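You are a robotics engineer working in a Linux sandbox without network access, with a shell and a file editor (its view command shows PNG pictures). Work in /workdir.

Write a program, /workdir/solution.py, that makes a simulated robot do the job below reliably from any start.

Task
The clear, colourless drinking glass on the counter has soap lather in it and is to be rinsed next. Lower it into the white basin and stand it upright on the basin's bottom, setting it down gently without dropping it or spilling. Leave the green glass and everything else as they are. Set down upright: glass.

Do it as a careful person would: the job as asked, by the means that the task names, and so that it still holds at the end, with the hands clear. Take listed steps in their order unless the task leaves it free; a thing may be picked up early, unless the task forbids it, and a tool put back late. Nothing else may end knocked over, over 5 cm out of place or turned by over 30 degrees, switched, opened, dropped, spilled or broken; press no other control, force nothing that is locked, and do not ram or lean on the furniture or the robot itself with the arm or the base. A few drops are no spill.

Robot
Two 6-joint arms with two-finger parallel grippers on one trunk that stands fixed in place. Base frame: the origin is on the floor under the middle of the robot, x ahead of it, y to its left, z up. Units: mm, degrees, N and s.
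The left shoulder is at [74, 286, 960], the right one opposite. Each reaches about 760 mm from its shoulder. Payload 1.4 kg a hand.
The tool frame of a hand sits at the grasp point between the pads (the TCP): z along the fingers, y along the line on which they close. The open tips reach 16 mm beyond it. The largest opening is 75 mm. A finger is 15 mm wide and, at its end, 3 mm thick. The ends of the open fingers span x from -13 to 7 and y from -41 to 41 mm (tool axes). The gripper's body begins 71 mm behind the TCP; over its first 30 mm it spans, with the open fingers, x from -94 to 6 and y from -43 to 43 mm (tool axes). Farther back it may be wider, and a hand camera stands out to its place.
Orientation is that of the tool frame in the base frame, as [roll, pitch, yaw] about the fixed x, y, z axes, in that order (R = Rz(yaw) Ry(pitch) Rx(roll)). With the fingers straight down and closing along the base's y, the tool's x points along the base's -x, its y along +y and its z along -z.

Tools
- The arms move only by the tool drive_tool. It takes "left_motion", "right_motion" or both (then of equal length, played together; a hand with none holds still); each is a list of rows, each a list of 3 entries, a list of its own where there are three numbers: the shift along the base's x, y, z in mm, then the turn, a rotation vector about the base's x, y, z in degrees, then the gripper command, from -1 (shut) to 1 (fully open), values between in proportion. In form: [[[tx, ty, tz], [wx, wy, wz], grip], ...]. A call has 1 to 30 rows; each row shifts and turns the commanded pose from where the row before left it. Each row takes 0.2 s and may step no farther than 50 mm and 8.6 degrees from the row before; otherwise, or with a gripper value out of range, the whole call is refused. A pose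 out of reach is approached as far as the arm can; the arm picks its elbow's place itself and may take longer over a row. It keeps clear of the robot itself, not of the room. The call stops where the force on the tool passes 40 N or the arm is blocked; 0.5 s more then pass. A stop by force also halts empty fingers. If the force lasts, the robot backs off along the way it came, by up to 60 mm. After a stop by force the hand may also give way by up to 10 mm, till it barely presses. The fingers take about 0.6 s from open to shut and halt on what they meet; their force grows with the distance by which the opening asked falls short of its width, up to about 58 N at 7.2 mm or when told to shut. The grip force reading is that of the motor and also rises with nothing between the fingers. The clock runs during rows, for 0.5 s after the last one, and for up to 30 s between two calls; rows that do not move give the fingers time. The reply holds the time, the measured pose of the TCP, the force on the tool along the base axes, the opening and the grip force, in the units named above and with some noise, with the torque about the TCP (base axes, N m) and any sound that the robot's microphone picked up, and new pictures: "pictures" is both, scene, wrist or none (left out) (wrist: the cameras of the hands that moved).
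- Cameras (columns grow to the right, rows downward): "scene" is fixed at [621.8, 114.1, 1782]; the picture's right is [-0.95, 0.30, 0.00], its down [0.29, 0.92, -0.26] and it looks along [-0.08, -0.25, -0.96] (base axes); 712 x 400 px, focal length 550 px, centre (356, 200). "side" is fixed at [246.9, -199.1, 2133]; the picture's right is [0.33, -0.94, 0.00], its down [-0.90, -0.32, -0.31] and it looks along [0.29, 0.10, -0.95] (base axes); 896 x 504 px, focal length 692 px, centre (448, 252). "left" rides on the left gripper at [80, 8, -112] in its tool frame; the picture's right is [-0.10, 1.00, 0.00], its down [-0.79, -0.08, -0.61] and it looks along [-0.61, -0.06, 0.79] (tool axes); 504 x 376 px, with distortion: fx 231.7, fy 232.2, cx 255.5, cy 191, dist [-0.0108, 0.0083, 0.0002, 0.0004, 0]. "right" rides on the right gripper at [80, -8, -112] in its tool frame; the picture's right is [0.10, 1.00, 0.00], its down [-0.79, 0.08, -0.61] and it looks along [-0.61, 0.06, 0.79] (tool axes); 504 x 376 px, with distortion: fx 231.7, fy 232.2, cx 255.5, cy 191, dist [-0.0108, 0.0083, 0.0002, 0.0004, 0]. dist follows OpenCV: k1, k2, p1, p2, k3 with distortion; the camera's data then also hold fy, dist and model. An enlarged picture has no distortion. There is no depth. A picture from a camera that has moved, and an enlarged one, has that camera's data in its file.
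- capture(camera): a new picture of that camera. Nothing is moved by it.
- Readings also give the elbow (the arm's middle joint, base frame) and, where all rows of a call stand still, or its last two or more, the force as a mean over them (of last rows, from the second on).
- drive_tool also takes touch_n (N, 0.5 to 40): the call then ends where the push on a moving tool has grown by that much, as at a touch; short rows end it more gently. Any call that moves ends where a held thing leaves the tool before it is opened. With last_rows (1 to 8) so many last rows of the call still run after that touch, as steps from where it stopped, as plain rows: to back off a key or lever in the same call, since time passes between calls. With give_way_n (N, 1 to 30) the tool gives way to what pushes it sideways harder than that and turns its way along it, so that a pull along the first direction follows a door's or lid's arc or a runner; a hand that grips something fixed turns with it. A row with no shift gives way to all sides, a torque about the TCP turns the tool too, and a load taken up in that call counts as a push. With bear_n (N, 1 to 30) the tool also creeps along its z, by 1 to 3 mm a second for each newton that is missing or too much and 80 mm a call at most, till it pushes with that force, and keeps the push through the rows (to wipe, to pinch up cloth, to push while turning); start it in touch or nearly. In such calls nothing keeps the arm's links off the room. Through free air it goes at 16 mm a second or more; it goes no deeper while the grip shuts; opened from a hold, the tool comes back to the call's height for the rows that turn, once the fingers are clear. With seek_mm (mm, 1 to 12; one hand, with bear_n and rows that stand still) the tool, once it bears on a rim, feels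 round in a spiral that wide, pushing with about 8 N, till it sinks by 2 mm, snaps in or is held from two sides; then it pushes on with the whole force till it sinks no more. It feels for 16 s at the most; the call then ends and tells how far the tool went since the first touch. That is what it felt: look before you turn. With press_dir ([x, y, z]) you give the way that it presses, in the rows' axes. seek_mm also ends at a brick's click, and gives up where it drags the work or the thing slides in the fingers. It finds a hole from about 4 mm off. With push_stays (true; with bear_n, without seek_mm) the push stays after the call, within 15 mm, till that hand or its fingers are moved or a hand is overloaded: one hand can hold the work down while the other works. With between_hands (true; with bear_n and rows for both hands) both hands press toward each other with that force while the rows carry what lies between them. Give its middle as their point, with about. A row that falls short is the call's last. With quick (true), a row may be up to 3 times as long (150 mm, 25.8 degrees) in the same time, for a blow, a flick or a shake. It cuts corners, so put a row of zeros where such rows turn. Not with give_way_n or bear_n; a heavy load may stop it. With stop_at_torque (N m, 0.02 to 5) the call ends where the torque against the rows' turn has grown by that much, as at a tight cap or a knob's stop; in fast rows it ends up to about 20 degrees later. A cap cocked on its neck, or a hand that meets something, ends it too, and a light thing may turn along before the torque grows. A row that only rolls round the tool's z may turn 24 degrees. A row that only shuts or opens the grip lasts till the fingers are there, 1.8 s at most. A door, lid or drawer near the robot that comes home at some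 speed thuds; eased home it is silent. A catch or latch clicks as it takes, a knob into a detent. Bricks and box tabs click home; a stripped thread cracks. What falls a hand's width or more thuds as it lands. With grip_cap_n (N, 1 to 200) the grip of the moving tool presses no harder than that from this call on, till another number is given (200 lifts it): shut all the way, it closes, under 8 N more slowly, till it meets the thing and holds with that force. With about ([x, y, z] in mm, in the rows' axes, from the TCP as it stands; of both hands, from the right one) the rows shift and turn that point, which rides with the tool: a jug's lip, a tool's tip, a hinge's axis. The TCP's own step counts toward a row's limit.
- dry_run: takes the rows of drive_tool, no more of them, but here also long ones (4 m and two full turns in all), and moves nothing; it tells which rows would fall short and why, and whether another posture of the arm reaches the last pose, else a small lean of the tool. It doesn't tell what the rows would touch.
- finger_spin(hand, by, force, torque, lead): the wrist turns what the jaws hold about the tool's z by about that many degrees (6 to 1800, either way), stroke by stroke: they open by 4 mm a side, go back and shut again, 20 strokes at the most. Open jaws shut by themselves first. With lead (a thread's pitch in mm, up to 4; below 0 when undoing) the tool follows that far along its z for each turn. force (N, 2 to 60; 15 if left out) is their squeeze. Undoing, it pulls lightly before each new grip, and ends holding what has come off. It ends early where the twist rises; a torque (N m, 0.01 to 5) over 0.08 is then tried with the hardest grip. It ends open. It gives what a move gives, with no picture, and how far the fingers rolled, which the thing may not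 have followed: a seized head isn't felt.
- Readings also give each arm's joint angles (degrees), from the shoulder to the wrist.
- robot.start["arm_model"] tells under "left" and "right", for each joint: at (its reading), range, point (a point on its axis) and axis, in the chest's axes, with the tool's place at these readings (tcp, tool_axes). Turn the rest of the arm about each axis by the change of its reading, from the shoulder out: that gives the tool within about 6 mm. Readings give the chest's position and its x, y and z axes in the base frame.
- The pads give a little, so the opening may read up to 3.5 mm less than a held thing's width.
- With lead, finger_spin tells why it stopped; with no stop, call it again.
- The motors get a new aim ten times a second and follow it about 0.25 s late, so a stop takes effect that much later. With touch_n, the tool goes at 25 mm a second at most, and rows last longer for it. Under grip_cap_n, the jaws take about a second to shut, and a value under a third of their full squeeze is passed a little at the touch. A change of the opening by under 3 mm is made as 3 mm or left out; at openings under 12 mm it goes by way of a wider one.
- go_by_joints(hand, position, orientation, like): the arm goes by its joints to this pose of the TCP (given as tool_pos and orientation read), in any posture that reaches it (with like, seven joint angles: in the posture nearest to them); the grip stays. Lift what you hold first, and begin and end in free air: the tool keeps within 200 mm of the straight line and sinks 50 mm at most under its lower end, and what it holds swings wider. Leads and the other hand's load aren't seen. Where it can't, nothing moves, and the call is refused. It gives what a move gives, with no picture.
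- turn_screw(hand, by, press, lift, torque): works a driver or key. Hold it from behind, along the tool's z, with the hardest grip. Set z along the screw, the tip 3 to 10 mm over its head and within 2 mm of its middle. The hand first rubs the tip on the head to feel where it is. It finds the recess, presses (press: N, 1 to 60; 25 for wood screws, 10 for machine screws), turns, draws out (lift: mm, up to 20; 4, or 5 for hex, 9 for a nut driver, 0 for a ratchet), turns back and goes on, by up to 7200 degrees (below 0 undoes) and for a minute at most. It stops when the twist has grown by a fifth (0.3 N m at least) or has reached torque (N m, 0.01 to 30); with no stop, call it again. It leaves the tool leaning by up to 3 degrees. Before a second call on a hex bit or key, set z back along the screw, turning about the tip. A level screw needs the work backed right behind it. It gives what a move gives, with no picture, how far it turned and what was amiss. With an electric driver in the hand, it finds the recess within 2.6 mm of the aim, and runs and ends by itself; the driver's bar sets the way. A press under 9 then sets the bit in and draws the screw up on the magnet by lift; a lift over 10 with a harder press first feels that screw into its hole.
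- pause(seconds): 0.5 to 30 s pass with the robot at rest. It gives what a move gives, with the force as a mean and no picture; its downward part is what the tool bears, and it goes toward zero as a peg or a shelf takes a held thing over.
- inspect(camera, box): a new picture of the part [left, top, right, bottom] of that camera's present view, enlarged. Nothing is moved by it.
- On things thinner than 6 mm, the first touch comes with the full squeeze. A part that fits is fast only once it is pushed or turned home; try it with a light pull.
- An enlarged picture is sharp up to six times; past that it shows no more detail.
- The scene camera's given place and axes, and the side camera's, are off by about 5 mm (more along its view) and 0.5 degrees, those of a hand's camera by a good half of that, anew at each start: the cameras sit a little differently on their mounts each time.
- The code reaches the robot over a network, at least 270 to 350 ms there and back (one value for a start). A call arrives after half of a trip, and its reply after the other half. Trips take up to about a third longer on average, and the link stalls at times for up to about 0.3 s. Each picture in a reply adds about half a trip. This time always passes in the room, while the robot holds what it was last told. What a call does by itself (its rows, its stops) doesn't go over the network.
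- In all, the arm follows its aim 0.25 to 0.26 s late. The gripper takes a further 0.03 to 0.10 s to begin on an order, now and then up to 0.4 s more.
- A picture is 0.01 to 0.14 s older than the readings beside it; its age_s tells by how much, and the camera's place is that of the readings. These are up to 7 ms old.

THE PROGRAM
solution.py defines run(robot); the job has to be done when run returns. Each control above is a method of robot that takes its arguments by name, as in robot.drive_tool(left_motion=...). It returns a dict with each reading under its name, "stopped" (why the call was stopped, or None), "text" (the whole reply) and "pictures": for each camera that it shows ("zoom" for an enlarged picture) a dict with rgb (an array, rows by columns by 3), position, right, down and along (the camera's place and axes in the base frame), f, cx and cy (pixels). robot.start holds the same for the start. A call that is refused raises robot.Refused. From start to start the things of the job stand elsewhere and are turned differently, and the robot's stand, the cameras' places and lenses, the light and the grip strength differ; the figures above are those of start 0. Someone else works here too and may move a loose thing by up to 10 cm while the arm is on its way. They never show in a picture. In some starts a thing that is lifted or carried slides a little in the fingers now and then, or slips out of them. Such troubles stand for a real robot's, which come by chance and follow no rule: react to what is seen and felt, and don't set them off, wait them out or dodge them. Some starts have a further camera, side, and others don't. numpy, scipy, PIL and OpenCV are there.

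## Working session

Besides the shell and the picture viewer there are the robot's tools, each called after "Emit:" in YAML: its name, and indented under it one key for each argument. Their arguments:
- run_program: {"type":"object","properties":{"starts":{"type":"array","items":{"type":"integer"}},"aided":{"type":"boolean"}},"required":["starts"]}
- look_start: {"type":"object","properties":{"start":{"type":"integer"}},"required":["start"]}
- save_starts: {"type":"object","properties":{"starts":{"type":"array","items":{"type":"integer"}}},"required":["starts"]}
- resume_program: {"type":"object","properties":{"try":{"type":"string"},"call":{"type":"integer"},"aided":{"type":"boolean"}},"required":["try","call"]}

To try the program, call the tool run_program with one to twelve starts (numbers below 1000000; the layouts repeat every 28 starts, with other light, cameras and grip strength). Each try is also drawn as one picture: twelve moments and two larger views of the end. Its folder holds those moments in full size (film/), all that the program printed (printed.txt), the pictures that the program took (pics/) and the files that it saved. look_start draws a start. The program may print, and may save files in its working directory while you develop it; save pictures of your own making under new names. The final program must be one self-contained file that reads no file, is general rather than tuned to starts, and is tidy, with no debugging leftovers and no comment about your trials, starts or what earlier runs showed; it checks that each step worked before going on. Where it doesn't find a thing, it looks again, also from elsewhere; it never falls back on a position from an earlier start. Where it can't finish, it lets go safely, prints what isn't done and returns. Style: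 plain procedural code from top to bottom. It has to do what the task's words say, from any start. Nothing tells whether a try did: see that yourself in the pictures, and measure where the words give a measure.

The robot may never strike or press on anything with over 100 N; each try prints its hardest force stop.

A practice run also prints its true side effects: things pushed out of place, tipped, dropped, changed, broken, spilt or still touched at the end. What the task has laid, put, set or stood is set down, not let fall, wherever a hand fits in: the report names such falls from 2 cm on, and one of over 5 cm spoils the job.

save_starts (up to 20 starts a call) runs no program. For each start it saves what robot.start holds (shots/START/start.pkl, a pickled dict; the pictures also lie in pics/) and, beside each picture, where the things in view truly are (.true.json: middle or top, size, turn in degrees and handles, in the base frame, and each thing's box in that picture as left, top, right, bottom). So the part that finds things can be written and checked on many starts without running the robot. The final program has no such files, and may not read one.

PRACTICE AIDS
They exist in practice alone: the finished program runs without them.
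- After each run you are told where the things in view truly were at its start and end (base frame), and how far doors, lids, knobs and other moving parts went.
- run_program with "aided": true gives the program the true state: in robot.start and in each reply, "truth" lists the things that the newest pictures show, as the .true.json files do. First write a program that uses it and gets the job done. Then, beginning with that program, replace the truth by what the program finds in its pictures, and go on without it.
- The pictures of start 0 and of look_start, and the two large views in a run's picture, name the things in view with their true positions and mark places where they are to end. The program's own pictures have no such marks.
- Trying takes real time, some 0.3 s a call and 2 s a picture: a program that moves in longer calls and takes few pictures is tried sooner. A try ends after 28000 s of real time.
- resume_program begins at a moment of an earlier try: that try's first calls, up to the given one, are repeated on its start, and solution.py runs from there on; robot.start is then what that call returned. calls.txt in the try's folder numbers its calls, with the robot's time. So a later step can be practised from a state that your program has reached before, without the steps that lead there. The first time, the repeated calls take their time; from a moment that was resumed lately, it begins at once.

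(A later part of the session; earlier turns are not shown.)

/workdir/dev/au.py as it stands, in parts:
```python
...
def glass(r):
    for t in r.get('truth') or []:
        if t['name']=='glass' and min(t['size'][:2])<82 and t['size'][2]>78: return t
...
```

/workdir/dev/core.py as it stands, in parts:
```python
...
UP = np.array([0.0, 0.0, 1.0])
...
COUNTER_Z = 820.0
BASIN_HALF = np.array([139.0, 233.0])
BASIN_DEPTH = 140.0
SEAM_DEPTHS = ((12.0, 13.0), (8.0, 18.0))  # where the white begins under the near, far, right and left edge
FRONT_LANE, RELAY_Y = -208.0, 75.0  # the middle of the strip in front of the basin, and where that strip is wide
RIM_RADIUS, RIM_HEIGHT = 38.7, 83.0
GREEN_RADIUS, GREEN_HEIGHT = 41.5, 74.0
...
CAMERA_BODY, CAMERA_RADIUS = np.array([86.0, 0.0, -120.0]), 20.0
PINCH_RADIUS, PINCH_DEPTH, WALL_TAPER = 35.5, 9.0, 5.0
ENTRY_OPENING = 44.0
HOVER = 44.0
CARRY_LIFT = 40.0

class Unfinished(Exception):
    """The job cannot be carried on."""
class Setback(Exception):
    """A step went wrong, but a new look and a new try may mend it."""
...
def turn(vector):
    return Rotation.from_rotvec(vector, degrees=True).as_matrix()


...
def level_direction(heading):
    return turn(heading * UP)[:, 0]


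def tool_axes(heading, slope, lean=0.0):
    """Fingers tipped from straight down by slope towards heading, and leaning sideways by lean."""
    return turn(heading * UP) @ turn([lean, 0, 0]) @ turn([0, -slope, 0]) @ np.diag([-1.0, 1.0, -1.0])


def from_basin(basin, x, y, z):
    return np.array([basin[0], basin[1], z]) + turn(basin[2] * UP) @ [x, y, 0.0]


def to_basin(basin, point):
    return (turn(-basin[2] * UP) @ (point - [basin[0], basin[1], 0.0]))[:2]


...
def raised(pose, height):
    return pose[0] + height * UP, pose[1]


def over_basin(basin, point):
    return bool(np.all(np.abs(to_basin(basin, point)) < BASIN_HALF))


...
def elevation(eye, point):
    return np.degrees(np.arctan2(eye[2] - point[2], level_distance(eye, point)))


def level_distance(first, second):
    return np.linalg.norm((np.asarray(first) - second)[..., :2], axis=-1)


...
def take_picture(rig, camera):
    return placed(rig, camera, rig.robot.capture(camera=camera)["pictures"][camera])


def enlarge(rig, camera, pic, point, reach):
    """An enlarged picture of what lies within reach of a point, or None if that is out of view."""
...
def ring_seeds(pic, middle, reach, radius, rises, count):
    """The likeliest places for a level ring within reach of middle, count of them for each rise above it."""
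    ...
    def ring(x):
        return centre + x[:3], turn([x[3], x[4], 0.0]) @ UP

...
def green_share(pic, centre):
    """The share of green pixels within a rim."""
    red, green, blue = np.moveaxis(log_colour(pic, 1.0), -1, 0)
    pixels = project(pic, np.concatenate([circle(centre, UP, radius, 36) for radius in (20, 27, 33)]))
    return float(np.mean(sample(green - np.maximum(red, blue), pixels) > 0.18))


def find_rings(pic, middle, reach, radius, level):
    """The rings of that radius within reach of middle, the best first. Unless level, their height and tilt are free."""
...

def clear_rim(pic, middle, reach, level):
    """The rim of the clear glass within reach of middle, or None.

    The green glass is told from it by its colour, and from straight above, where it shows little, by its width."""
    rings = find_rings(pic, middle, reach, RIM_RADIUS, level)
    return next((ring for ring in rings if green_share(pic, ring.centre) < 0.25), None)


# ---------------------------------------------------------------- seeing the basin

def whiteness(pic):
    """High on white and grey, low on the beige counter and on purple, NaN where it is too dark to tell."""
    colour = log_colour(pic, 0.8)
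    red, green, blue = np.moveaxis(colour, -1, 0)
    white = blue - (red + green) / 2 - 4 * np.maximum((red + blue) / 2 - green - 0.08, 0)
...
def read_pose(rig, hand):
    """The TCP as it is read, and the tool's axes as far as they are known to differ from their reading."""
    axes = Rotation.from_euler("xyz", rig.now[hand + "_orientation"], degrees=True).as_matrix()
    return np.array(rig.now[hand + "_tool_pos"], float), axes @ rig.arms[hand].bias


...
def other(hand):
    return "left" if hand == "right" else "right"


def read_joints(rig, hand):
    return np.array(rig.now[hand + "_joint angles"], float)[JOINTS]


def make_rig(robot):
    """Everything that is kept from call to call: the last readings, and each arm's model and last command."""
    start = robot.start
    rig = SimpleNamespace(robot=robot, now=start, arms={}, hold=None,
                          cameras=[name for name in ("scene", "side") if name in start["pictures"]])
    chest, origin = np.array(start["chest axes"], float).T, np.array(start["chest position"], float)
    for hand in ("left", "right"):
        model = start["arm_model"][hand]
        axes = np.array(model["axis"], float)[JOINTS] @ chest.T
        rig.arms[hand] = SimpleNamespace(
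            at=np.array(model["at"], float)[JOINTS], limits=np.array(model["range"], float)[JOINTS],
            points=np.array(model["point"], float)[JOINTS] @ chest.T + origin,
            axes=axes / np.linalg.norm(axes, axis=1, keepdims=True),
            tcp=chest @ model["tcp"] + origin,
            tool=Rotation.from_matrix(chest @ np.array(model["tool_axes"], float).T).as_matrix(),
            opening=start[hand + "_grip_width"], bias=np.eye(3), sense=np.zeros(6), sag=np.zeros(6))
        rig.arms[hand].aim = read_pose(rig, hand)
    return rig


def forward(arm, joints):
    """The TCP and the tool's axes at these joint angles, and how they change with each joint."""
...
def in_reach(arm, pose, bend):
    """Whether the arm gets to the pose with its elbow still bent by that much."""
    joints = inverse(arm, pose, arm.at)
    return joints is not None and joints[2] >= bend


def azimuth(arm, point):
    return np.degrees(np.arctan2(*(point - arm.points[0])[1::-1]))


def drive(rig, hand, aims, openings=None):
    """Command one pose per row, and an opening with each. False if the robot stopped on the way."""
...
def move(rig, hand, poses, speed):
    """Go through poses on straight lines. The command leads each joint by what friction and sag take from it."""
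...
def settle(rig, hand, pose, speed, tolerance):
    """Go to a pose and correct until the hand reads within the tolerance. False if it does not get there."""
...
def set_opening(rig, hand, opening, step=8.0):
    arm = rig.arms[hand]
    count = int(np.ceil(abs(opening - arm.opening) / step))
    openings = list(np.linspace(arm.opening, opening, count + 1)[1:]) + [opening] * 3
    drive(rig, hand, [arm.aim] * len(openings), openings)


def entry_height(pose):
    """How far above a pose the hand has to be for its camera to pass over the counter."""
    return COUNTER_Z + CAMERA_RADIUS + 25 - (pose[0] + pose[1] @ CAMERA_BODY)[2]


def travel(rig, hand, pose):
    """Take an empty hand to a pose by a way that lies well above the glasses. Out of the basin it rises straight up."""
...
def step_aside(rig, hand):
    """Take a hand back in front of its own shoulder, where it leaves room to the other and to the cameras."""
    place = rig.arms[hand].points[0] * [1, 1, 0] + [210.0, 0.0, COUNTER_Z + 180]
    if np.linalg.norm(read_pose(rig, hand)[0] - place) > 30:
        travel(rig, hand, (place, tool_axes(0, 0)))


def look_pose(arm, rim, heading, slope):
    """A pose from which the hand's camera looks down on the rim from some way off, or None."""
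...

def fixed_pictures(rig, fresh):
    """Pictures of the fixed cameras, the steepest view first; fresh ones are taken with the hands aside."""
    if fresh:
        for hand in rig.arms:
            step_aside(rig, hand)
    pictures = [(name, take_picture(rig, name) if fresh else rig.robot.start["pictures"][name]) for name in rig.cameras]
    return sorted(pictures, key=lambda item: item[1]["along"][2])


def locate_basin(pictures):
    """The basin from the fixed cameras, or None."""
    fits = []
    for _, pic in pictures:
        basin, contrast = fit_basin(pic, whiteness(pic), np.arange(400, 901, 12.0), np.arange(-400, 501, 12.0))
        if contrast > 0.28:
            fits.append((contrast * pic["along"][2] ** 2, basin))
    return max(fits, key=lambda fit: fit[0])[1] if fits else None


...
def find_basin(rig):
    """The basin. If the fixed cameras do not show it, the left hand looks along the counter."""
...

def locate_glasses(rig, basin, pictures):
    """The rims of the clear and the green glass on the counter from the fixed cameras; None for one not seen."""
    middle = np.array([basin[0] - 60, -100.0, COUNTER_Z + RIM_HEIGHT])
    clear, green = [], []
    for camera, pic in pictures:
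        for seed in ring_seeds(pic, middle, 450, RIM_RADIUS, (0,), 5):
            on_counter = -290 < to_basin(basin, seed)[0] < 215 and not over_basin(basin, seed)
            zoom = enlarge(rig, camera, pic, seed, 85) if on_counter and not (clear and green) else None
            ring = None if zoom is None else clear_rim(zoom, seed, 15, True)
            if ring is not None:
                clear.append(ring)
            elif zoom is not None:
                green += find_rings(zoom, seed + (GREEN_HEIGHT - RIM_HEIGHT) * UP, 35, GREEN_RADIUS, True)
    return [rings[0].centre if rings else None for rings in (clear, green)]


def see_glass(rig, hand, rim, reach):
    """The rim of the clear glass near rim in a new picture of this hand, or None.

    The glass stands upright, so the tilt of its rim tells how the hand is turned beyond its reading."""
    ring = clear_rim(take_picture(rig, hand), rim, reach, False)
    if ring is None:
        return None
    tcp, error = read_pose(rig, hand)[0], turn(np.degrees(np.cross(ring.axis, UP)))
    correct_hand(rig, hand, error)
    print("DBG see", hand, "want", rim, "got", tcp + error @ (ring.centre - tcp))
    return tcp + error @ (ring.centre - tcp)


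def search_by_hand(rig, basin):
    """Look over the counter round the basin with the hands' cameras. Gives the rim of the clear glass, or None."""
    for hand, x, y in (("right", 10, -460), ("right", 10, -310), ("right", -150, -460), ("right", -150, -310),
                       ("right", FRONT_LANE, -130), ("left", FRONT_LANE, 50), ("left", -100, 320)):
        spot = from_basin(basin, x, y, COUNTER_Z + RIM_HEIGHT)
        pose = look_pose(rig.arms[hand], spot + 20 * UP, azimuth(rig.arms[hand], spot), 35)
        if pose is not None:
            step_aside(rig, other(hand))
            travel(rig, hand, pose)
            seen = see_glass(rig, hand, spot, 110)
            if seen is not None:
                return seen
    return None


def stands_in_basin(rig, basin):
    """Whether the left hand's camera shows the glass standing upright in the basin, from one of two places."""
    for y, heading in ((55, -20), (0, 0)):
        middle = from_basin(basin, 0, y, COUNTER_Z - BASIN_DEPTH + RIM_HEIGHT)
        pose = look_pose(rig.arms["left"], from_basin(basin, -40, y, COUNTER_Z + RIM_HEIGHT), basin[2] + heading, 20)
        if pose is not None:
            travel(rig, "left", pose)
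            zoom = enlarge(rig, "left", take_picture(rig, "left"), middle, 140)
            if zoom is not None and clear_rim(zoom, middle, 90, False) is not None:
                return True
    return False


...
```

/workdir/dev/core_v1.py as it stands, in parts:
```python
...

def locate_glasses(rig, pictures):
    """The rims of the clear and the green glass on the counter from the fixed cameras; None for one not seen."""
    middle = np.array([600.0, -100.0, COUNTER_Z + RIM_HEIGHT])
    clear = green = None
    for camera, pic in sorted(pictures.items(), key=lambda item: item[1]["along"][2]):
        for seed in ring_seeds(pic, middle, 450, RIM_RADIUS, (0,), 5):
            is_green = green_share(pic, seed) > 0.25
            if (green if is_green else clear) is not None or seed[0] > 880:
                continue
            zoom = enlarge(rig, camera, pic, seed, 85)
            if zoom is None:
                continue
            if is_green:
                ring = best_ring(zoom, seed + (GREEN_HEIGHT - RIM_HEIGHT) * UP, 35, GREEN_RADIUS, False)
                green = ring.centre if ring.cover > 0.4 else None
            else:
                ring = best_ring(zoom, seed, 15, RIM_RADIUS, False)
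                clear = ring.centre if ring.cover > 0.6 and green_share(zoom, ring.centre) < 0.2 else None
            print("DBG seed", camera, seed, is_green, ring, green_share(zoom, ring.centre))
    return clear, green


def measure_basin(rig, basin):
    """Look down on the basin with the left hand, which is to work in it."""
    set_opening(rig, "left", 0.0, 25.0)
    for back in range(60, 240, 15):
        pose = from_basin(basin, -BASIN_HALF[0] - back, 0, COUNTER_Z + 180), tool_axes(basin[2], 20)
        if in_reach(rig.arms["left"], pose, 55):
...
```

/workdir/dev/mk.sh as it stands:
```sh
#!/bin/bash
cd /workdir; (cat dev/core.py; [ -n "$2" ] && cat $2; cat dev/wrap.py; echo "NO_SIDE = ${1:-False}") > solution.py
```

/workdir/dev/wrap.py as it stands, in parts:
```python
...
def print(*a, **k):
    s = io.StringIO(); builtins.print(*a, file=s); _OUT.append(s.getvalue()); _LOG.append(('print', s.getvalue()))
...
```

```bash
cd /workdir && python3 - <<'EOF'
s=open('dev/core.py').read()
def between(a,b,new):
    global s
    i=s.index(a); j=s.index(b,i) if b else len(s)
    s=s[:i]+new+s[j:]
def sub(a,b):
    global s
    assert s.count(a)==1,(a,s.count(a))
    s=s.replace(a,b)

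sub("FRONT_LANE, RELAY_Y = -208.0, 75.0  # the middle of the strip in front of the basin, and where that strip is wide",
    "FRONT_LANE = -205.0  # the middle of the strip of counter in front of the basin")
sub("ENTRY_OPENING = 44.0\n","ENTRY_OPENING = 44.0\nFIRM_OPENING = 3.3  # the opening grows with the depth of the pinch, as the wall is curved\n")
between('def clear_rim(','# ---------------------------------------------------------------- seeing the basin','''def clear_rim(pic, middle, reach, level):
    """The rim of the clear glass within reach of middle, or None."""
    rings = find_rings(pic, middle, reach, RIM_RADIUS, level)
    return next((ring for ring in rings if green_share(pic, ring.centre) < 0.25), None)


def green_rim(pic, middle, reach):
    """The rim of the green glass within reach of middle, or None. From above only its width tells it apart."""
    rings = find_rings(pic, np.r_[middle[:2], COUNTER_Z + GREEN_HEIGHT], reach, GREEN_RADIUS, True)
    from_above = elevation(pic["position"], middle) > 55
    return next((ring for ring in rings if from_above or green_share(pic, ring.centre) > 0.25), None)


''')
sub('''    rig = SimpleNamespace(robot=robot, now=start, arms={}, hold=None,
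                          cameras=[name for name in ("scene", "side") if name in start["pictures"]])
''','''    fixed = [name for name in ("scene", "side") if name in start["pictures"]]
    rig = SimpleNamespace(robot=robot, now=start, arms={}, basin=None, green=None, hold=None, regrips=0,
                          cameras=sorted(fixed, key=lambda name: start["pictures"][name]["along"][2]))
''')
sub('''"""Everything that is kept from call to call: the last readings, and each arm's model and last command."""''',
    '''"""All that is kept from call to call: the last readings, what was found, and each arm's model and command."""''')
between('def fixed_pictures(','def locate_basin(','''def fixed_pictures(rig, fresh):
    """Pictures of the fixed cameras, the steepest view first; fresh ones are taken with the hands aside."""
    if fresh:
        for hand in rig.arms:
            step_aside(rig, hand)
    return [(name, take_picture(rig, name) if fresh else rig.robot.start["pictures"][name]) for name in rig.cameras]


''')
between('def locate_glasses(','def see_glass(','''def locate_glasses(rig, pictures):
    """The rim of the clear glass on the counter from the fixed cameras, or None. Also notes that of the green one."""
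    middle = np.array([rig.basin[0] - 60, -100.0, COUNTER_Z + RIM_HEIGHT])
    clear = green = None
    for camera, pic in pictures:
        for seed in ring_seeds(pic, middle, 450, RIM_RADIUS, (0,), 5):
            on_counter = -290 < to_basin(rig.basin, seed)[0] < 215 and not over_basin(rig.basin, seed)
            zoom = enlarge(rig, camera, pic, seed, 85) if on_counter and not (clear and green) else None
            if zoom is not None:
                clear = clear or clear_rim(zoom, seed, 15, True)
                green = green or green_rim(zoom, seed, 35)
    if green is not None:
        rig.green = green.centre
    return None if clear is None else clear.centre


def follow_green(rig):
    """Note where the green glass stands now, in case it has been moved."""
    for camera, pic in fixed_pictures(rig, False):
        zoom = None if rig.green is None else enlarge(rig, camera, pic, rig.green, 160)
        green = None if zoom is None else green_rim(zoom, rig.green, 110)
        if green is not None:
            rig.green = green.centre
            return


''')
sub("def search_by_hand(rig, basin):","def search_by_hand(rig):")
sub("spot = from_basin(basin, x, y, COUNTER_Z + RIM_HEIGHT)\n        pose = look_pose(rig.arms[hand]","spot = from_basin(rig.basin, x, y, COUNTER_Z + RIM_HEIGHT)\n        pose = look_pose(rig.arms[hand]")
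between('def stands_in_basin(',None,'''def stands_in_basin(rig):
    """Whether the left hand's camera shows the glass standing upright in the basin, from one of two places."""
    for y, heading in ((55, -20), (0, 0)):
        middle = from_basin(rig.basin, 0, y, COUNTER_Z - BASIN_DEPTH + RIM_HEIGHT)
        above = from_basin(rig.basin, -40, y, COUNTER_Z + RIM_HEIGHT)
        pose = look_pose(rig.arms["left"], above, rig.basin[2] + heading, 20)
        if pose is not None:
            travel(rig, "left", pose)
            zoom = enlarge(rig, "left", take_picture(rig, "left"), middle, 140)
            if zoom is not None and clear_rim(zoom, middle, 90, False) is not None:
                return True
    return False


# ---------------------------------------------------------------- planning

def pinch_pose(rim, pinch):
    """The pose of a hand that pinches the wall on its left (side 1) or right (side -1).

    The flatter the fingers lie, the farther back they cross the rim, so the farther ahead they are set."""
    ahead = (2.0 + 0.3 * max(pinch.slope - 45, 0)) * level_direction(pinch.heading)
    tcp = rim + pinch.side * PINCH_RADIUS * level_direction(pinch.heading + 90) + ahead - PINCH_DEPTH * UP
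    return tcp, tool_axes(pinch.heading, pinch.slope, -pinch.side * WALL_TAPER)


def plan_basin(rig):
    """A place beside the drain, and the steepest pinch there that leaves room to the left hand's camera and elbow."""
    for least_room, bend, most_slope in ((26, 48, 57), (20, 44, 60), (16, 40, 63), (10, 32, 66)):
        for slope in range(42, most_slope + 1, 3):
            for x, y in ((10, 60), (18, 52)):
                rim = from_basin(rig.basin, x, y, COUNTER_Z - BASIN_DEPTH + RIM_HEIGHT)
                for heading in range(-72, -44, 2):
                    pinch = SimpleNamespace(heading=heading + rig.basin[2], slope=slope, side=-1)
                    pose = pinch_pose(rim, pinch)
                    camera = to_basin(rig.basin, pose[0] + pose[1] @ CAMERA_BODY)
                    room = np.min(BASIN_HALF - [0, 17] - np.abs(camera)) - CAMERA_RADIUS
                    if room > least_room and in_reach(rig.arms["left"], raised(pose, entry_height(pose)), bend):
                        print("DBG plan", x, y, pinch, room, bend)
                        return rim, pinch
    raise Unfinished("the left hand cannot reach the basin's bottom")


def room_beside_green(pose, side, green):
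    """How far the outer finger, the camera and the gripper's body stay from the green glass."""
    if green is None:
        return np.inf
    parts = [[0, side * 26, 16], [7, side * 34, -20], [7, side * 50, -55], CAMERA_BODY + [CAMERA_RADIUS, 0, 0]]
    points = pose[0] + np.array(parts) @ pose[1].T
    return np.min(np.hypot(np.maximum(level_distance(points, green) - GREEN_RADIUS - 2, 0),
                           np.maximum(points[:, 2] - green[2], 0)))


def plan_pinch(rig, hand, rim, green):
    """The handiest pinch that is in easy reach and clear of the green glass, or None.

    The left hand has to take the glass as it will hold it in the basin."""
    arm = rig.arms[hand]
    if hand == "left":
        final = plan_basin(rig)[1]
        heading, slopes, sides = final.heading + 15, [final.slope], [final.side]
    else:
        heading, slopes, sides = azimuth(arm, rim), range(42, 67, 3), (1, -1)
    options = [(abs(swing) + 2 * k + 40 * j, SimpleNamespace(heading=heading + swing, slope=slope, side=side))
               for swing in range(-45, 46, 15) for k, slope in enumerate(slopes) for j, side in enumerate(sides)]
    for room, bend in ((18, 38), (8, 30)):
        for _, pinch in sorted(options, key=lambda option: option[0]):
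            pose = pinch_pose(rim, pinch)
            if room_beside_green(pose, pinch.side, green) > room and in_reach(arm, raised(pose, HOVER), bend):
                print("DBG pinch", hand, pinch)
                return pinch
    return None


def plan_route(rig, start, goal):
    """Corners of a way over the counter, round the green glass and the basin's corner, and the lift it needs."""
    x0, y0 = to_basin(rig.basin, start)
    corner = from_basin(rig.basin, FRONT_LANE, max(y0, -BASIN_HALF[1] - 10), start[2])
    for x in np.arange(max(x0, FRONT_LANE), FRONT_LANE - 1, -20.0):
        route = [from_basin(rig.basin, x, y0, start[2]), corner, goal]
        line = np.concatenate([np.linspace(a, b, 30) for a, b in zip([start] + route, route)])
        if rig.green is None or level_distance(line, rig.green).min() > min(115, level_distance(start, rig.green) - 1):
            return route, CARRY_LIFT
    return [corner, goal], GREEN_HEIGHT + 25


# ---------------------------------------------------------------- handling the glass

def read_opening(rig, hand):
    return rig.now[hand + "_grip_width"]


def has_glass(rig, hand):
    return 1.0 < read_opening(rig, hand) < 18


def close_in(rig, hand, rim):
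    """Bring the open hand over the glass, guided by its camera. Gives the rim as seen by it, and the pinch."""
    pinch = plan_pinch(rig, hand, rim, rig.green)
    look = None if pinch is None else look_pose(rig.arms[hand], rim, pinch.heading, pinch.slope - 5)
    if look is None:
        raise Unfinished("no hand can take hold of the glass where it stands")
    set_opening(rig, hand, ENTRY_OPENING, 25.0)
    for _ in range(2):
        travel(rig, hand, look)
        follow_green(rig)
        seen = see_glass(rig, hand, rim, 60)
        if seen is None or level_distance(seen, rim) > 30:
            raise Setback("the glass is not where it was")
        pinch = plan_pinch(rig, hand, seen, None if rig.green is None else rig.green + seen - rim)
        if pinch is None:
            raise Setback("the glass is hard to reach")
        hover = raised(pinch_pose(seen, pinch), HOVER)
        settle(rig, hand, hover, 80, 6.0)
        if elevation(hover[0] + hover[1] @ CAMERA_BODY, seen) < 19:
            break
        near = clear_rim(take_picture(rig, hand), seen, 25, False)
        if near is not None and np.linalg.norm(near.centre - seen) < 12:
            return (seen + near.centre) / 2, pinch
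    return seen, pinch


def take_glass(rig, hand, rim):
    """Pinch the wall of the glass, and once more a little deeper if the pinch is shallow."""
    step_aside(rig, other(hand))
    rim, pinch = close_in(rig, hand, rim)
    settle(rig, hand, raised(pinch_pose(rim, pinch), 28), 40, 6.0)
    for deeper in (0.0, 6.0):
        pose = pinch_pose(rim - deeper * UP, pinch)
        if not settle(rig, hand, pose, 30, 3.5):
            break
        set_opening(rig, hand, 0.0)
        if not has_glass(rig, hand):
            break
        if deeper or read_opening(rig, hand) > FIRM_OPENING:
            rig.hold = SimpleNamespace(hand=hand, pinch=pinch, rim=rim - deeper * UP, sag=rig.arms[hand].sag,
                                       trail=[(read_pose(rig, hand)[0], pose[1])], opening=read_opening(rig, hand))
            return rig.hold
        set_opening(rig, hand, ENTRY_OPENING)
    let_go(rig, hand)
    raise Setback("the fingers missed the wall of the glass")


def held_pose(hold, rim, heading):
    """The pose that holds the glass upright with its rim at the given place."""
    spin = turn((heading - hold.pinch.heading) * UP)
    tcp, axes = hold.trail[0]
    return rim + spin @ (tcp - hold.rim), spin @ axes


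def check_hold(rig):
    hand = rig.hold.hand
    if not has_glass(rig, hand):
        rig.hold = None
        raise Setback("the glass slipped out of the fingers")
    if rig.now["stopped"]:
        raise Setback(f"the {hand} hand was stopped with the glass: {rig.now['stopped']}")


def carry(rig, pose, speed, tolerance=None):
    """Take the held glass to a pose, as closely as the tolerance asks, and check that it is still held."""
    if tolerance is None:
        move(rig, rig.hold.hand, [pose], speed)
    else:
        settle(rig, rig.hold.hand, pose, speed, tolerance)
    check_hold(rig)
    rig.hold.trail.append(pose)


def lower_to_rest(rig, pose):
    """Lower the glass in small steps until the hand follows no more. Gives how far above pose that is, or None.

    The joints' friction can halt the hand for a few steps too, so a halt that comes early has to last longer."""
    hand = rig.hold.hand
    arm = rig.arms[hand]
    places = [read_pose(rig, hand)[0] - pose[0]]
    while len(places) < 30 and places[-1][2] > -30:
        step = 0.6 * (places[0] - places[-1]) * [1, 1, 0] - 5 * UP
        drive(rig, hand, [(arm.aim[0] + share * step, arm.aim[1]) for share in (0.5, 1, 1)])
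        check_hold(rig)
        places.append(read_pose(rig, hand)[0] - pose[0])
        steps = int(np.clip(3 + places[-1][2] / 5, 3, 6))
        if len(places) > steps and places[-1 - steps][2] - places[-1][2] < steps:
            return places[-1][2]
    return None


def let_go(rig, hand):
    """Take the push off the hand, open it gently and draw it up out of the glass."""
    arm = rig.arms[hand]
    pose = read_pose(rig, hand)
    arm.sense = np.zeros(6)
    drive(rig, hand, [forward(arm, read_joints(rig, hand) + arm.sag)[:2]] * 2)
    set_opening(rig, hand, ENTRY_OPENING, 5.0)
    rig.hold = None
    move(rig, hand, [raised(pose, HOVER + 10)], 40)


def set_down(rig, pose):
    """Stand the held glass on what lies under it at about the given pose, and let go once it rests."""
    hold = rig.hold
    carry(rig, raised(pose, 46), 70, 6.0)
    carry(rig, raised(pose, 22), 35)
    height = lower_to_rest(rig, pose)
    print("DBG rest", height)
    if height is None or height > 25:
        raise Setback("the glass did not come to rest where it should")
    rig.arms[hold.hand].sag = hold.sag
    let_go(rig, hold.hand)


def put_back(rig):
    """Take a glass that is still held back the way it came, and stand it where it was taken."""
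    trail = rig.hold.trail
    while len(trail) > 1:
        move(rig, rig.hold.hand, [trail.pop()], 70)
        check_hold(rig)
    set_down(rig, trail[0])


def carry_to_front(rig, place, heading):
    """Lift the glass and take it low over the counter to a place in front of the basin."""
    hold = rig.hold
    route, lift = plan_route(rig, hold.rim, place)
    print("DBG route", route, lift)
    carry(rig, held_pose(hold, hold.rim + lift * UP, hold.pinch.heading), 50, 8.0)
    if read_opening(rig, hold.hand) < min(FIRM_OPENING, hold.opening - 1) and rig.regrips < 2:
        rig.regrips += 1
        raise Setback("the glass has slid down in the fingers")
    for before, point in zip([hold.rim] + route, route):
        if level_distance(before, point) > 30:
            carry(rig, held_pose(hold, point + lift * UP, heading(point)), 100)


def relay(rig, rim):
    """Stand the glass with the right hand in front of the basin, as far left as is easy. Gives where it was left."""
    arm = rig.arms["right"]
    hold = take_glass(rig, "right", rim)
    for y in range(75, -76, -15):
        place = from_basin(rig.basin, FRONT_LANE, y, hold.rim[2])
        pose = held_pose(hold, place, azimuth(arm, place))
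        if in_reach(arm, raised(pose, HOVER), 45):
            break
    carry_to_front(rig, place, lambda point: azimuth(arm, point))
    set_down(rig, pose)
    return np.r_[place[:2], COUNTER_Z + RIM_HEIGHT]


def put_in_basin(rig, rim):
    """Stand the glass with the left hand on the basin's bottom."""
    hold = take_glass(rig, "left", rim)
    goal, final = plan_basin(rig)
    y = to_basin(rig.basin, goal)[1]
    pose = held_pose(hold, np.r_[goal[:2], hold.rim[2] - BASIN_DEPTH], final.heading)
    carry_to_front(rig, from_basin(rig.basin, FRONT_LANE, y, hold.rim[2]), lambda point: hold.pinch.heading)
    carry(rig, held_pose(hold, from_basin(rig.basin, 70 - BASIN_HALF[0], y, hold.rim[2] + 25), final.heading), 100)
    carry(rig, raised(pose, entry_height(pinch_pose(goal, final))), 100, 10.0)
    set_down(rig, pose)


# ---------------------------------------------------------------- the job

def attempt(rig, fresh):
    """Find the glass and take it to the basin. True if it is then seen standing there."""
    if rig.hold is not None:
        put_back(rig)
    rim = locate_glasses(rig, fixed_pictures(rig, fresh))
    if rim is None and not fresh:
        return False
    if rim is None and stands_in_basin(rig):
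        return True
    if rim is None:
        rim = search_by_hand(rig)
    if rim is None:
        raise Unfinished("it is not seen standing on the counter or in the basin")
    if plan_pinch(rig, "left", rim, rig.green) is None:
        rim = relay(rig, rim)
    put_in_basin(rig, rim)
    return stands_in_basin(rig)


def do_job(rig):
    rig.basin = find_basin(rig)
    for count in range(8):
        try:
            if attempt(rig, fresh=count > 0):
                return
        except Setback as setback:
            print(f"Trying again: {setback}.")
    raise Unfinished("too many attempts went wrong")


def run(robot):
    rig = make_rig(robot)
    try:
        do_job(rig)
        print("The clear glass stands upright in the basin.")
    except (Unfinished, Setback, robot.Refused) as trouble:
        print(f"Not done: the clear glass is not known to stand in the basin, because {trouble}.")
    try:
        if rig.hold is not None:
            put_back(rig)
        for hand in rig.arms:
            step_aside(rig, hand)
    except (Unfinished, Setback, robot.Refused) as trouble:
        print(f"Not done: the hands are not clear, because {trouble}.")
''')
open('dev/core.py','w').write(s)
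EOF
python3 -m pyflakes dev/core.py 2>&1 | head; python3 -c "import sys; sys.path.insert(0,'dev'); import core"; dev/mk.sh True
```

```text
python3.13: No module named pyflakes
```

Emit:
run_program:
  starts: [74,102,71,99,67,56]
  aided: true

```text
start 74: the program ran to its end; ended at 149 s after 65 calls; force stops 0; side effects: none; picture: runs/016_start74/film.png
truly, at the start (base frame, mm): glass middle [721.0, -340.0, 862.0], turned -149.0 degrees; basin middle [717.0, 103.0, 719.0], turned -90.0 degrees; microfibre cloth middle [584.0, -227.0, 827.0], its own corners [[517.0, -148.0, 821.0], [515.0, -161.0, 823.0], [511.0, -159.0, 827.0], [522.0, -151.0, 831.0]], 27% lying open; notice card middle [527.0, -420.0, 820.0], turned -90.0 degrees; glass middle [736.0, -168.0, 857.0], turned -80.0 degrees
truly, at the end (base frame, mm): glass middle [726.0, 163.0, 720.0], turned -105.0 degrees; basin middle [717.0, 103.0, 719.0], turned -90.0 degrees; notice card middle [527.0, -420.0, 820.0], turned -90.0 degrees; microfibre cloth middle [584.0, -227.0, 827.0], its own corners [[517.0, -148.0, 821.0], [515.0, -161.0, 823.0], [511.0, -159.0, 827.0], [522.0, -151.0, 831.0]], 27% lying open
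truly, parts that move: drain stopper turns from 0 (shut) to 90 (open) degrees: 90 at the start, 90 to 90 on the way, 90 at the end; socket lid turns from 0 (shut) to 100 (open) degrees: -0 at the start, -0 to -0 on the way, -0 at the end; foam soap pump slides from 0 (shut) to 15 (open) mm: -0 at the start, -0 to -0 on the way, -0 at the end; tap lever turns from 0 (shut) to 25 (open) degrees: -0 at the start, -0 to -0 on the way, -0 at the end; temperature lever turns from -45 (shut) to 45 (open) degrees: -3 at the start, -3 to -3 on the way, -3 at the end
The clear glass stands upright in the basin.

start 102: the program ran to its end; ended at 160 s after 66 calls; force stops 0; side effects: none; picture: runs/016_start102/film.png
truly, at the start (base frame, mm): glass middle [721.0, -340.0, 862.0], turned -149.0 degrees; basin middle [717.0, 103.0, 719.0], turned -90.0 degrees; microfibre cloth middle [584.0, -227.0, 827.0], its own corners [[517.0, -148.0, 821.0], [515.0, -161.0, 823.0], [511.0, -159.0, 827.0], [522.0, -151.0, 831.0]], 27% lying open; notice card middle [527.0, -420.0, 820.0], turned -90.0 degrees
truly, at the end (base frame, mm): glass middle [733.0, 156.0, 720.0], turned -133.0 degrees; basin middle [717.0, 103.0, 719.0], turned -90.0 degrees; notice card middle [527.0, -420.0, 820.0], turned -90.0 degrees; microfibre cloth middle [584.0, -227.0, 827.0], its own corners [[517.0, -148.0, 821.0], [515.0, -161.0, 823.0], [511.0, -159.0, 827.0], [522.0, -151.0, 831.0]], 27% lying open
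truly, parts that move: drain stopper turns from 0 (shut) to 90 (open) degrees: 90 at the start, 90 to 90 on the way, 90 at the end; socket lid turns from 0 (shut) to 100 (open) degrees: -0 at the start, -0 to -0 on the way, -0 at the end; foam soap pump slides from 0 (shut) to 15 (open) mm: -0 at the start, -0 to -0 on the way, -0 at the end; tap lever turns from 0 (shut) to 25 (open) degrees: -0 at the start, -0 to -0 on the way, -0 at the end; temperature lever turns from -45 (shut) to 45 (open) degrees: -3 at the start, -3 to -3 on the way, -3 at the end
The clear glass stands upright in the basin.

start 71: the program ran to its end; ended at 154 s after 69 calls; force stops 0; side effects: none; picture: runs/016_start71/film.png
truly, at the start (base frame, mm): glass middle [695.0, -380.0, 862.0], turned -160.0 degrees; basin middle [717.0, 103.0, 719.0], turned -90.0 degrees; microfibre cloth middle [584.0, -227.0, 827.0], its own corners [[517.0, -148.0, 821.0], [515.0, -161.0, 823.0], [511.0, -159.0, 827.0], [522.0, -151.0, 831.0]], 27% lying open; notice card middle [527.0, -420.0, 820.0], turned -90.0 degrees; glass middle [736.0, -191.0, 857.0], turned -80.0 degrees
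truly, at the end (base frame, mm): glass middle [724.0, 155.0, 720.0], turned -128.0 degrees; basin middle [717.0, 103.0, 719.0], turned -90.0 degrees; notice card middle [527.0, -420.0, 820.0], turned -90.0 degrees; microfibre cloth middle [584.0, -227.0, 827.0], its own corners [[517.0, -148.0, 821.0], [515.0, -161.0, 823.0], [511.0, -159.0, 827.0], [522.0, -151.0, 831.0]], 27% lying open
truly, parts that move: drain stopper turns from 0 (shut) to 90 (open) degrees: 90 at the start, 90 to 90 on the way, 90 at the end; tap lever turns from 0 (shut) to 25 (open) degrees: -0 at the start, -0 to -0 on the way, -0 at the end; temperature lever turns from -45 (shut) to 45 (open) degrees: -3 at the start, -3 to -3 on the way, -3 at the end; socket lid turns from 0 (shut) to 100 (open) degrees: -0 at the start, -0 to -0 on the way, -0 at the end; foam soap pump slides from 0 (shut) to 15 (open) mm: -0 at the start, -0 to -0 on the way, -0 at the end; left cupboard door turns from 0 (shut) to 90 (open) degrees: 0 at the start, 0 to 0 on the way, 0 at the end
The clear glass stands upright in the basin.

start 99: the program ran to its end; ended at 145 s after 60 calls; force stops 0; side effects: none; picture: runs/016_start99/film.png
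truly, at the start (base frame, mm): glass middle [695.0, -380.0, 862.0], turned -160.0 degrees; basin middle [717.0, 103.0, 719.0], turned -90.0 degrees; microfibre cloth middle [584.0, -227.0, 827.0], its own corners [[517.0, -148.0, 821.0], [515.0, -161.0, 823.0], [511.0, -159.0, 827.0], [522.0, -151.0, 831.0]], 27% lying open; notice card middle [527.0, -420.0, 820.0], turned -90.0 degrees
truly, at the end (base frame, mm): glass middle [723.0, 145.0, 719.0], turned -116.0 degrees; basin middle [717.0, 103.0, 719.0], turned -90.0 degrees; notice card middle [527.0, -420.0, 820.0], turned -90.0 degrees; microfibre cloth middle [584.0, -227.0, 827.0], its own corners [[517.0, -148.0, 821.0], [515.0, -161.0, 823.0], [511.0, -159.0, 827.0], [522.0, -151.0, 831.0]], 27% lying open
truly, parts that move: drain stopper turns from 0 (shut) to 90 (open) degrees: 90 at the start, 90 to 90 on the way, 90 at the end; tap lever turns from 0 (shut) to 25 (open) degrees: -0 at the start, -0 to -0 on the way, -0 at the end; socket lid turns from 0 (shut) to 100 (open) degrees: -0 at the start, -0 to -0 on the way, -0 at the end; foam soap pump slides from 0 (shut) to 15 (open) mm: -0 at the start, -0 to -0 on the way, -0 at the end; temperature lever turns from -45 (shut) to 45 (open) degrees: -3 at the start, -3 to -3 on the way, -3 at the end; left cupboard door turns from 0 (shut) to 90 (open) degrees: 0 at the start, 0 to 0 on the way, 0 at the end
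The clear glass stands upright in the basin.

start 67: the program ran to its end; ended at 165 s after 72 calls; force stops 0; side effects: none; picture: runs/016_start67/film.png
truly, at the start (base frame, mm): glass middle [666.0, -378.0, 862.0], turned 0.0 degrees; basin middle [667.0, 53.0, 719.0], turned -90.0 degrees; microfibre cloth middle [534.0, -277.0, 827.0], its own corners [[467.0, -198.0, 821.0], [465.0, -211.0, 823.0], [461.0, -209.0, 827.0], [472.0, -201.0, 831.0]], 27% lying open; notice card middle [477.0, -470.0, 820.0], turned -90.0 degrees; glass middle [686.0, -228.0, 857.0], turned -80.0 degrees
truly, at the end (base frame, mm): glass middle [667.0, 93.0, 719.0], turned 65.0 degrees; basin middle [667.0, 53.0, 719.0], turned -90.0 degrees; microfibre cloth middle [534.0, -277.0, 827.0], its own corners [[467.0, -198.0, 821.0], [465.0, -211.0, 823.0], [461.0, -209.0, 827.0], [472.0, -201.0, 831.0]], 27% lying open; notice card middle [477.0, -470.0, 820.0], turned -90.0 degrees
truly, parts that move: drain stopper turns from 0 (shut) to 90 (open) degrees: 90 at the start, 90 to 90 on the way, 90 at the end; tap lever turns from 0 (shut) to 25 (open) degrees: -0 at the start, -0 to -0 on the way, -0 at the end; temperature lever turns from -45 (shut) to 45 (open) degrees: -3 at the start, -3 to -3 on the way, -3 at the end; socket lid turns from 0 (shut) to 100 (open) degrees: -0 at the start, -0 to -0 on the way, -0 at the end; foam soap pump slides from 0 (shut) to 15 (open) mm: -0 at the start, -0 to -0 on the way, -0 at the end
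The clear glass stands upright in the basin.

start 56: the program ran to its end; ended at 150 s after 65 calls; force stops 0; side effects: none; picture: runs/016_start56/film.png
truly, at the start (base frame, mm): glass middle [706.0, -319.0, 862.0], turned 35.0 degrees; basin middle [667.0, 103.0, 719.0], turned -90.0 degrees; microfibre cloth middle [534.0, -227.0, 827.0], its own corners [[467.0, -148.0, 821.0], [465.0, -161.0, 823.0], [461.0, -159.0, 827.0], [472.0, -151.0, 831.0]], 27% lying open; notice card middle [477.0, -420.0, 820.0], turned -90.0 degrees; glass middle [686.0, -191.0, 857.0], turned -80.0 degrees; drain stopper middle [628.0, 102.0, 669.0], turned to 90.0 degrees (shut 0.0, open 90.0)
truly, at the end (base frame, mm): glass middle [667.0, 150.0, 719.0], turned 69.0 degrees; basin middle [667.0, 103.0, 719.0], turned -90.0 degrees; notice card middle [477.0, -420.0, 820.0], turned -90.0 degrees; microfibre cloth middle [534.0, -227.0, 827.0], its own corners [[467.0, -148.0, 821.0], [465.0, -161.0, 823.0], [461.0, -159.0, 827.0], [472.0, -151.0, 831.0]], 27% lying open
truly, parts that move: drain stopper turns from 0 (shut) to 90 (open) degrees: 90 at the start, 90 to 90 on the way, 90 at the end; tap lever turns from 0 (shut) to 25 (open) degrees: -0 at the start, -0 to -0 on the way, -0 at the end; temperature lever turns from -45 (shut) to 45 (open) degrees: -3 at the start, -3 to -3 on the way, -3 at the end; socket lid turns from 0 (shut) to 100 (open) degrees: -0 at the start, -0 to -0 on the way, -0 at the end; foam soap pump slides from 0 (shut) to 15 (open) mm: -0 at the start, -0 to -0 on the way, -0 at the end; left cupboard door turns from 0 (shut) to 90 (open) degrees: 0 at the start, 0 to 0 on the way, 0 at the end
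The clear glass stands upright in the basin.
```

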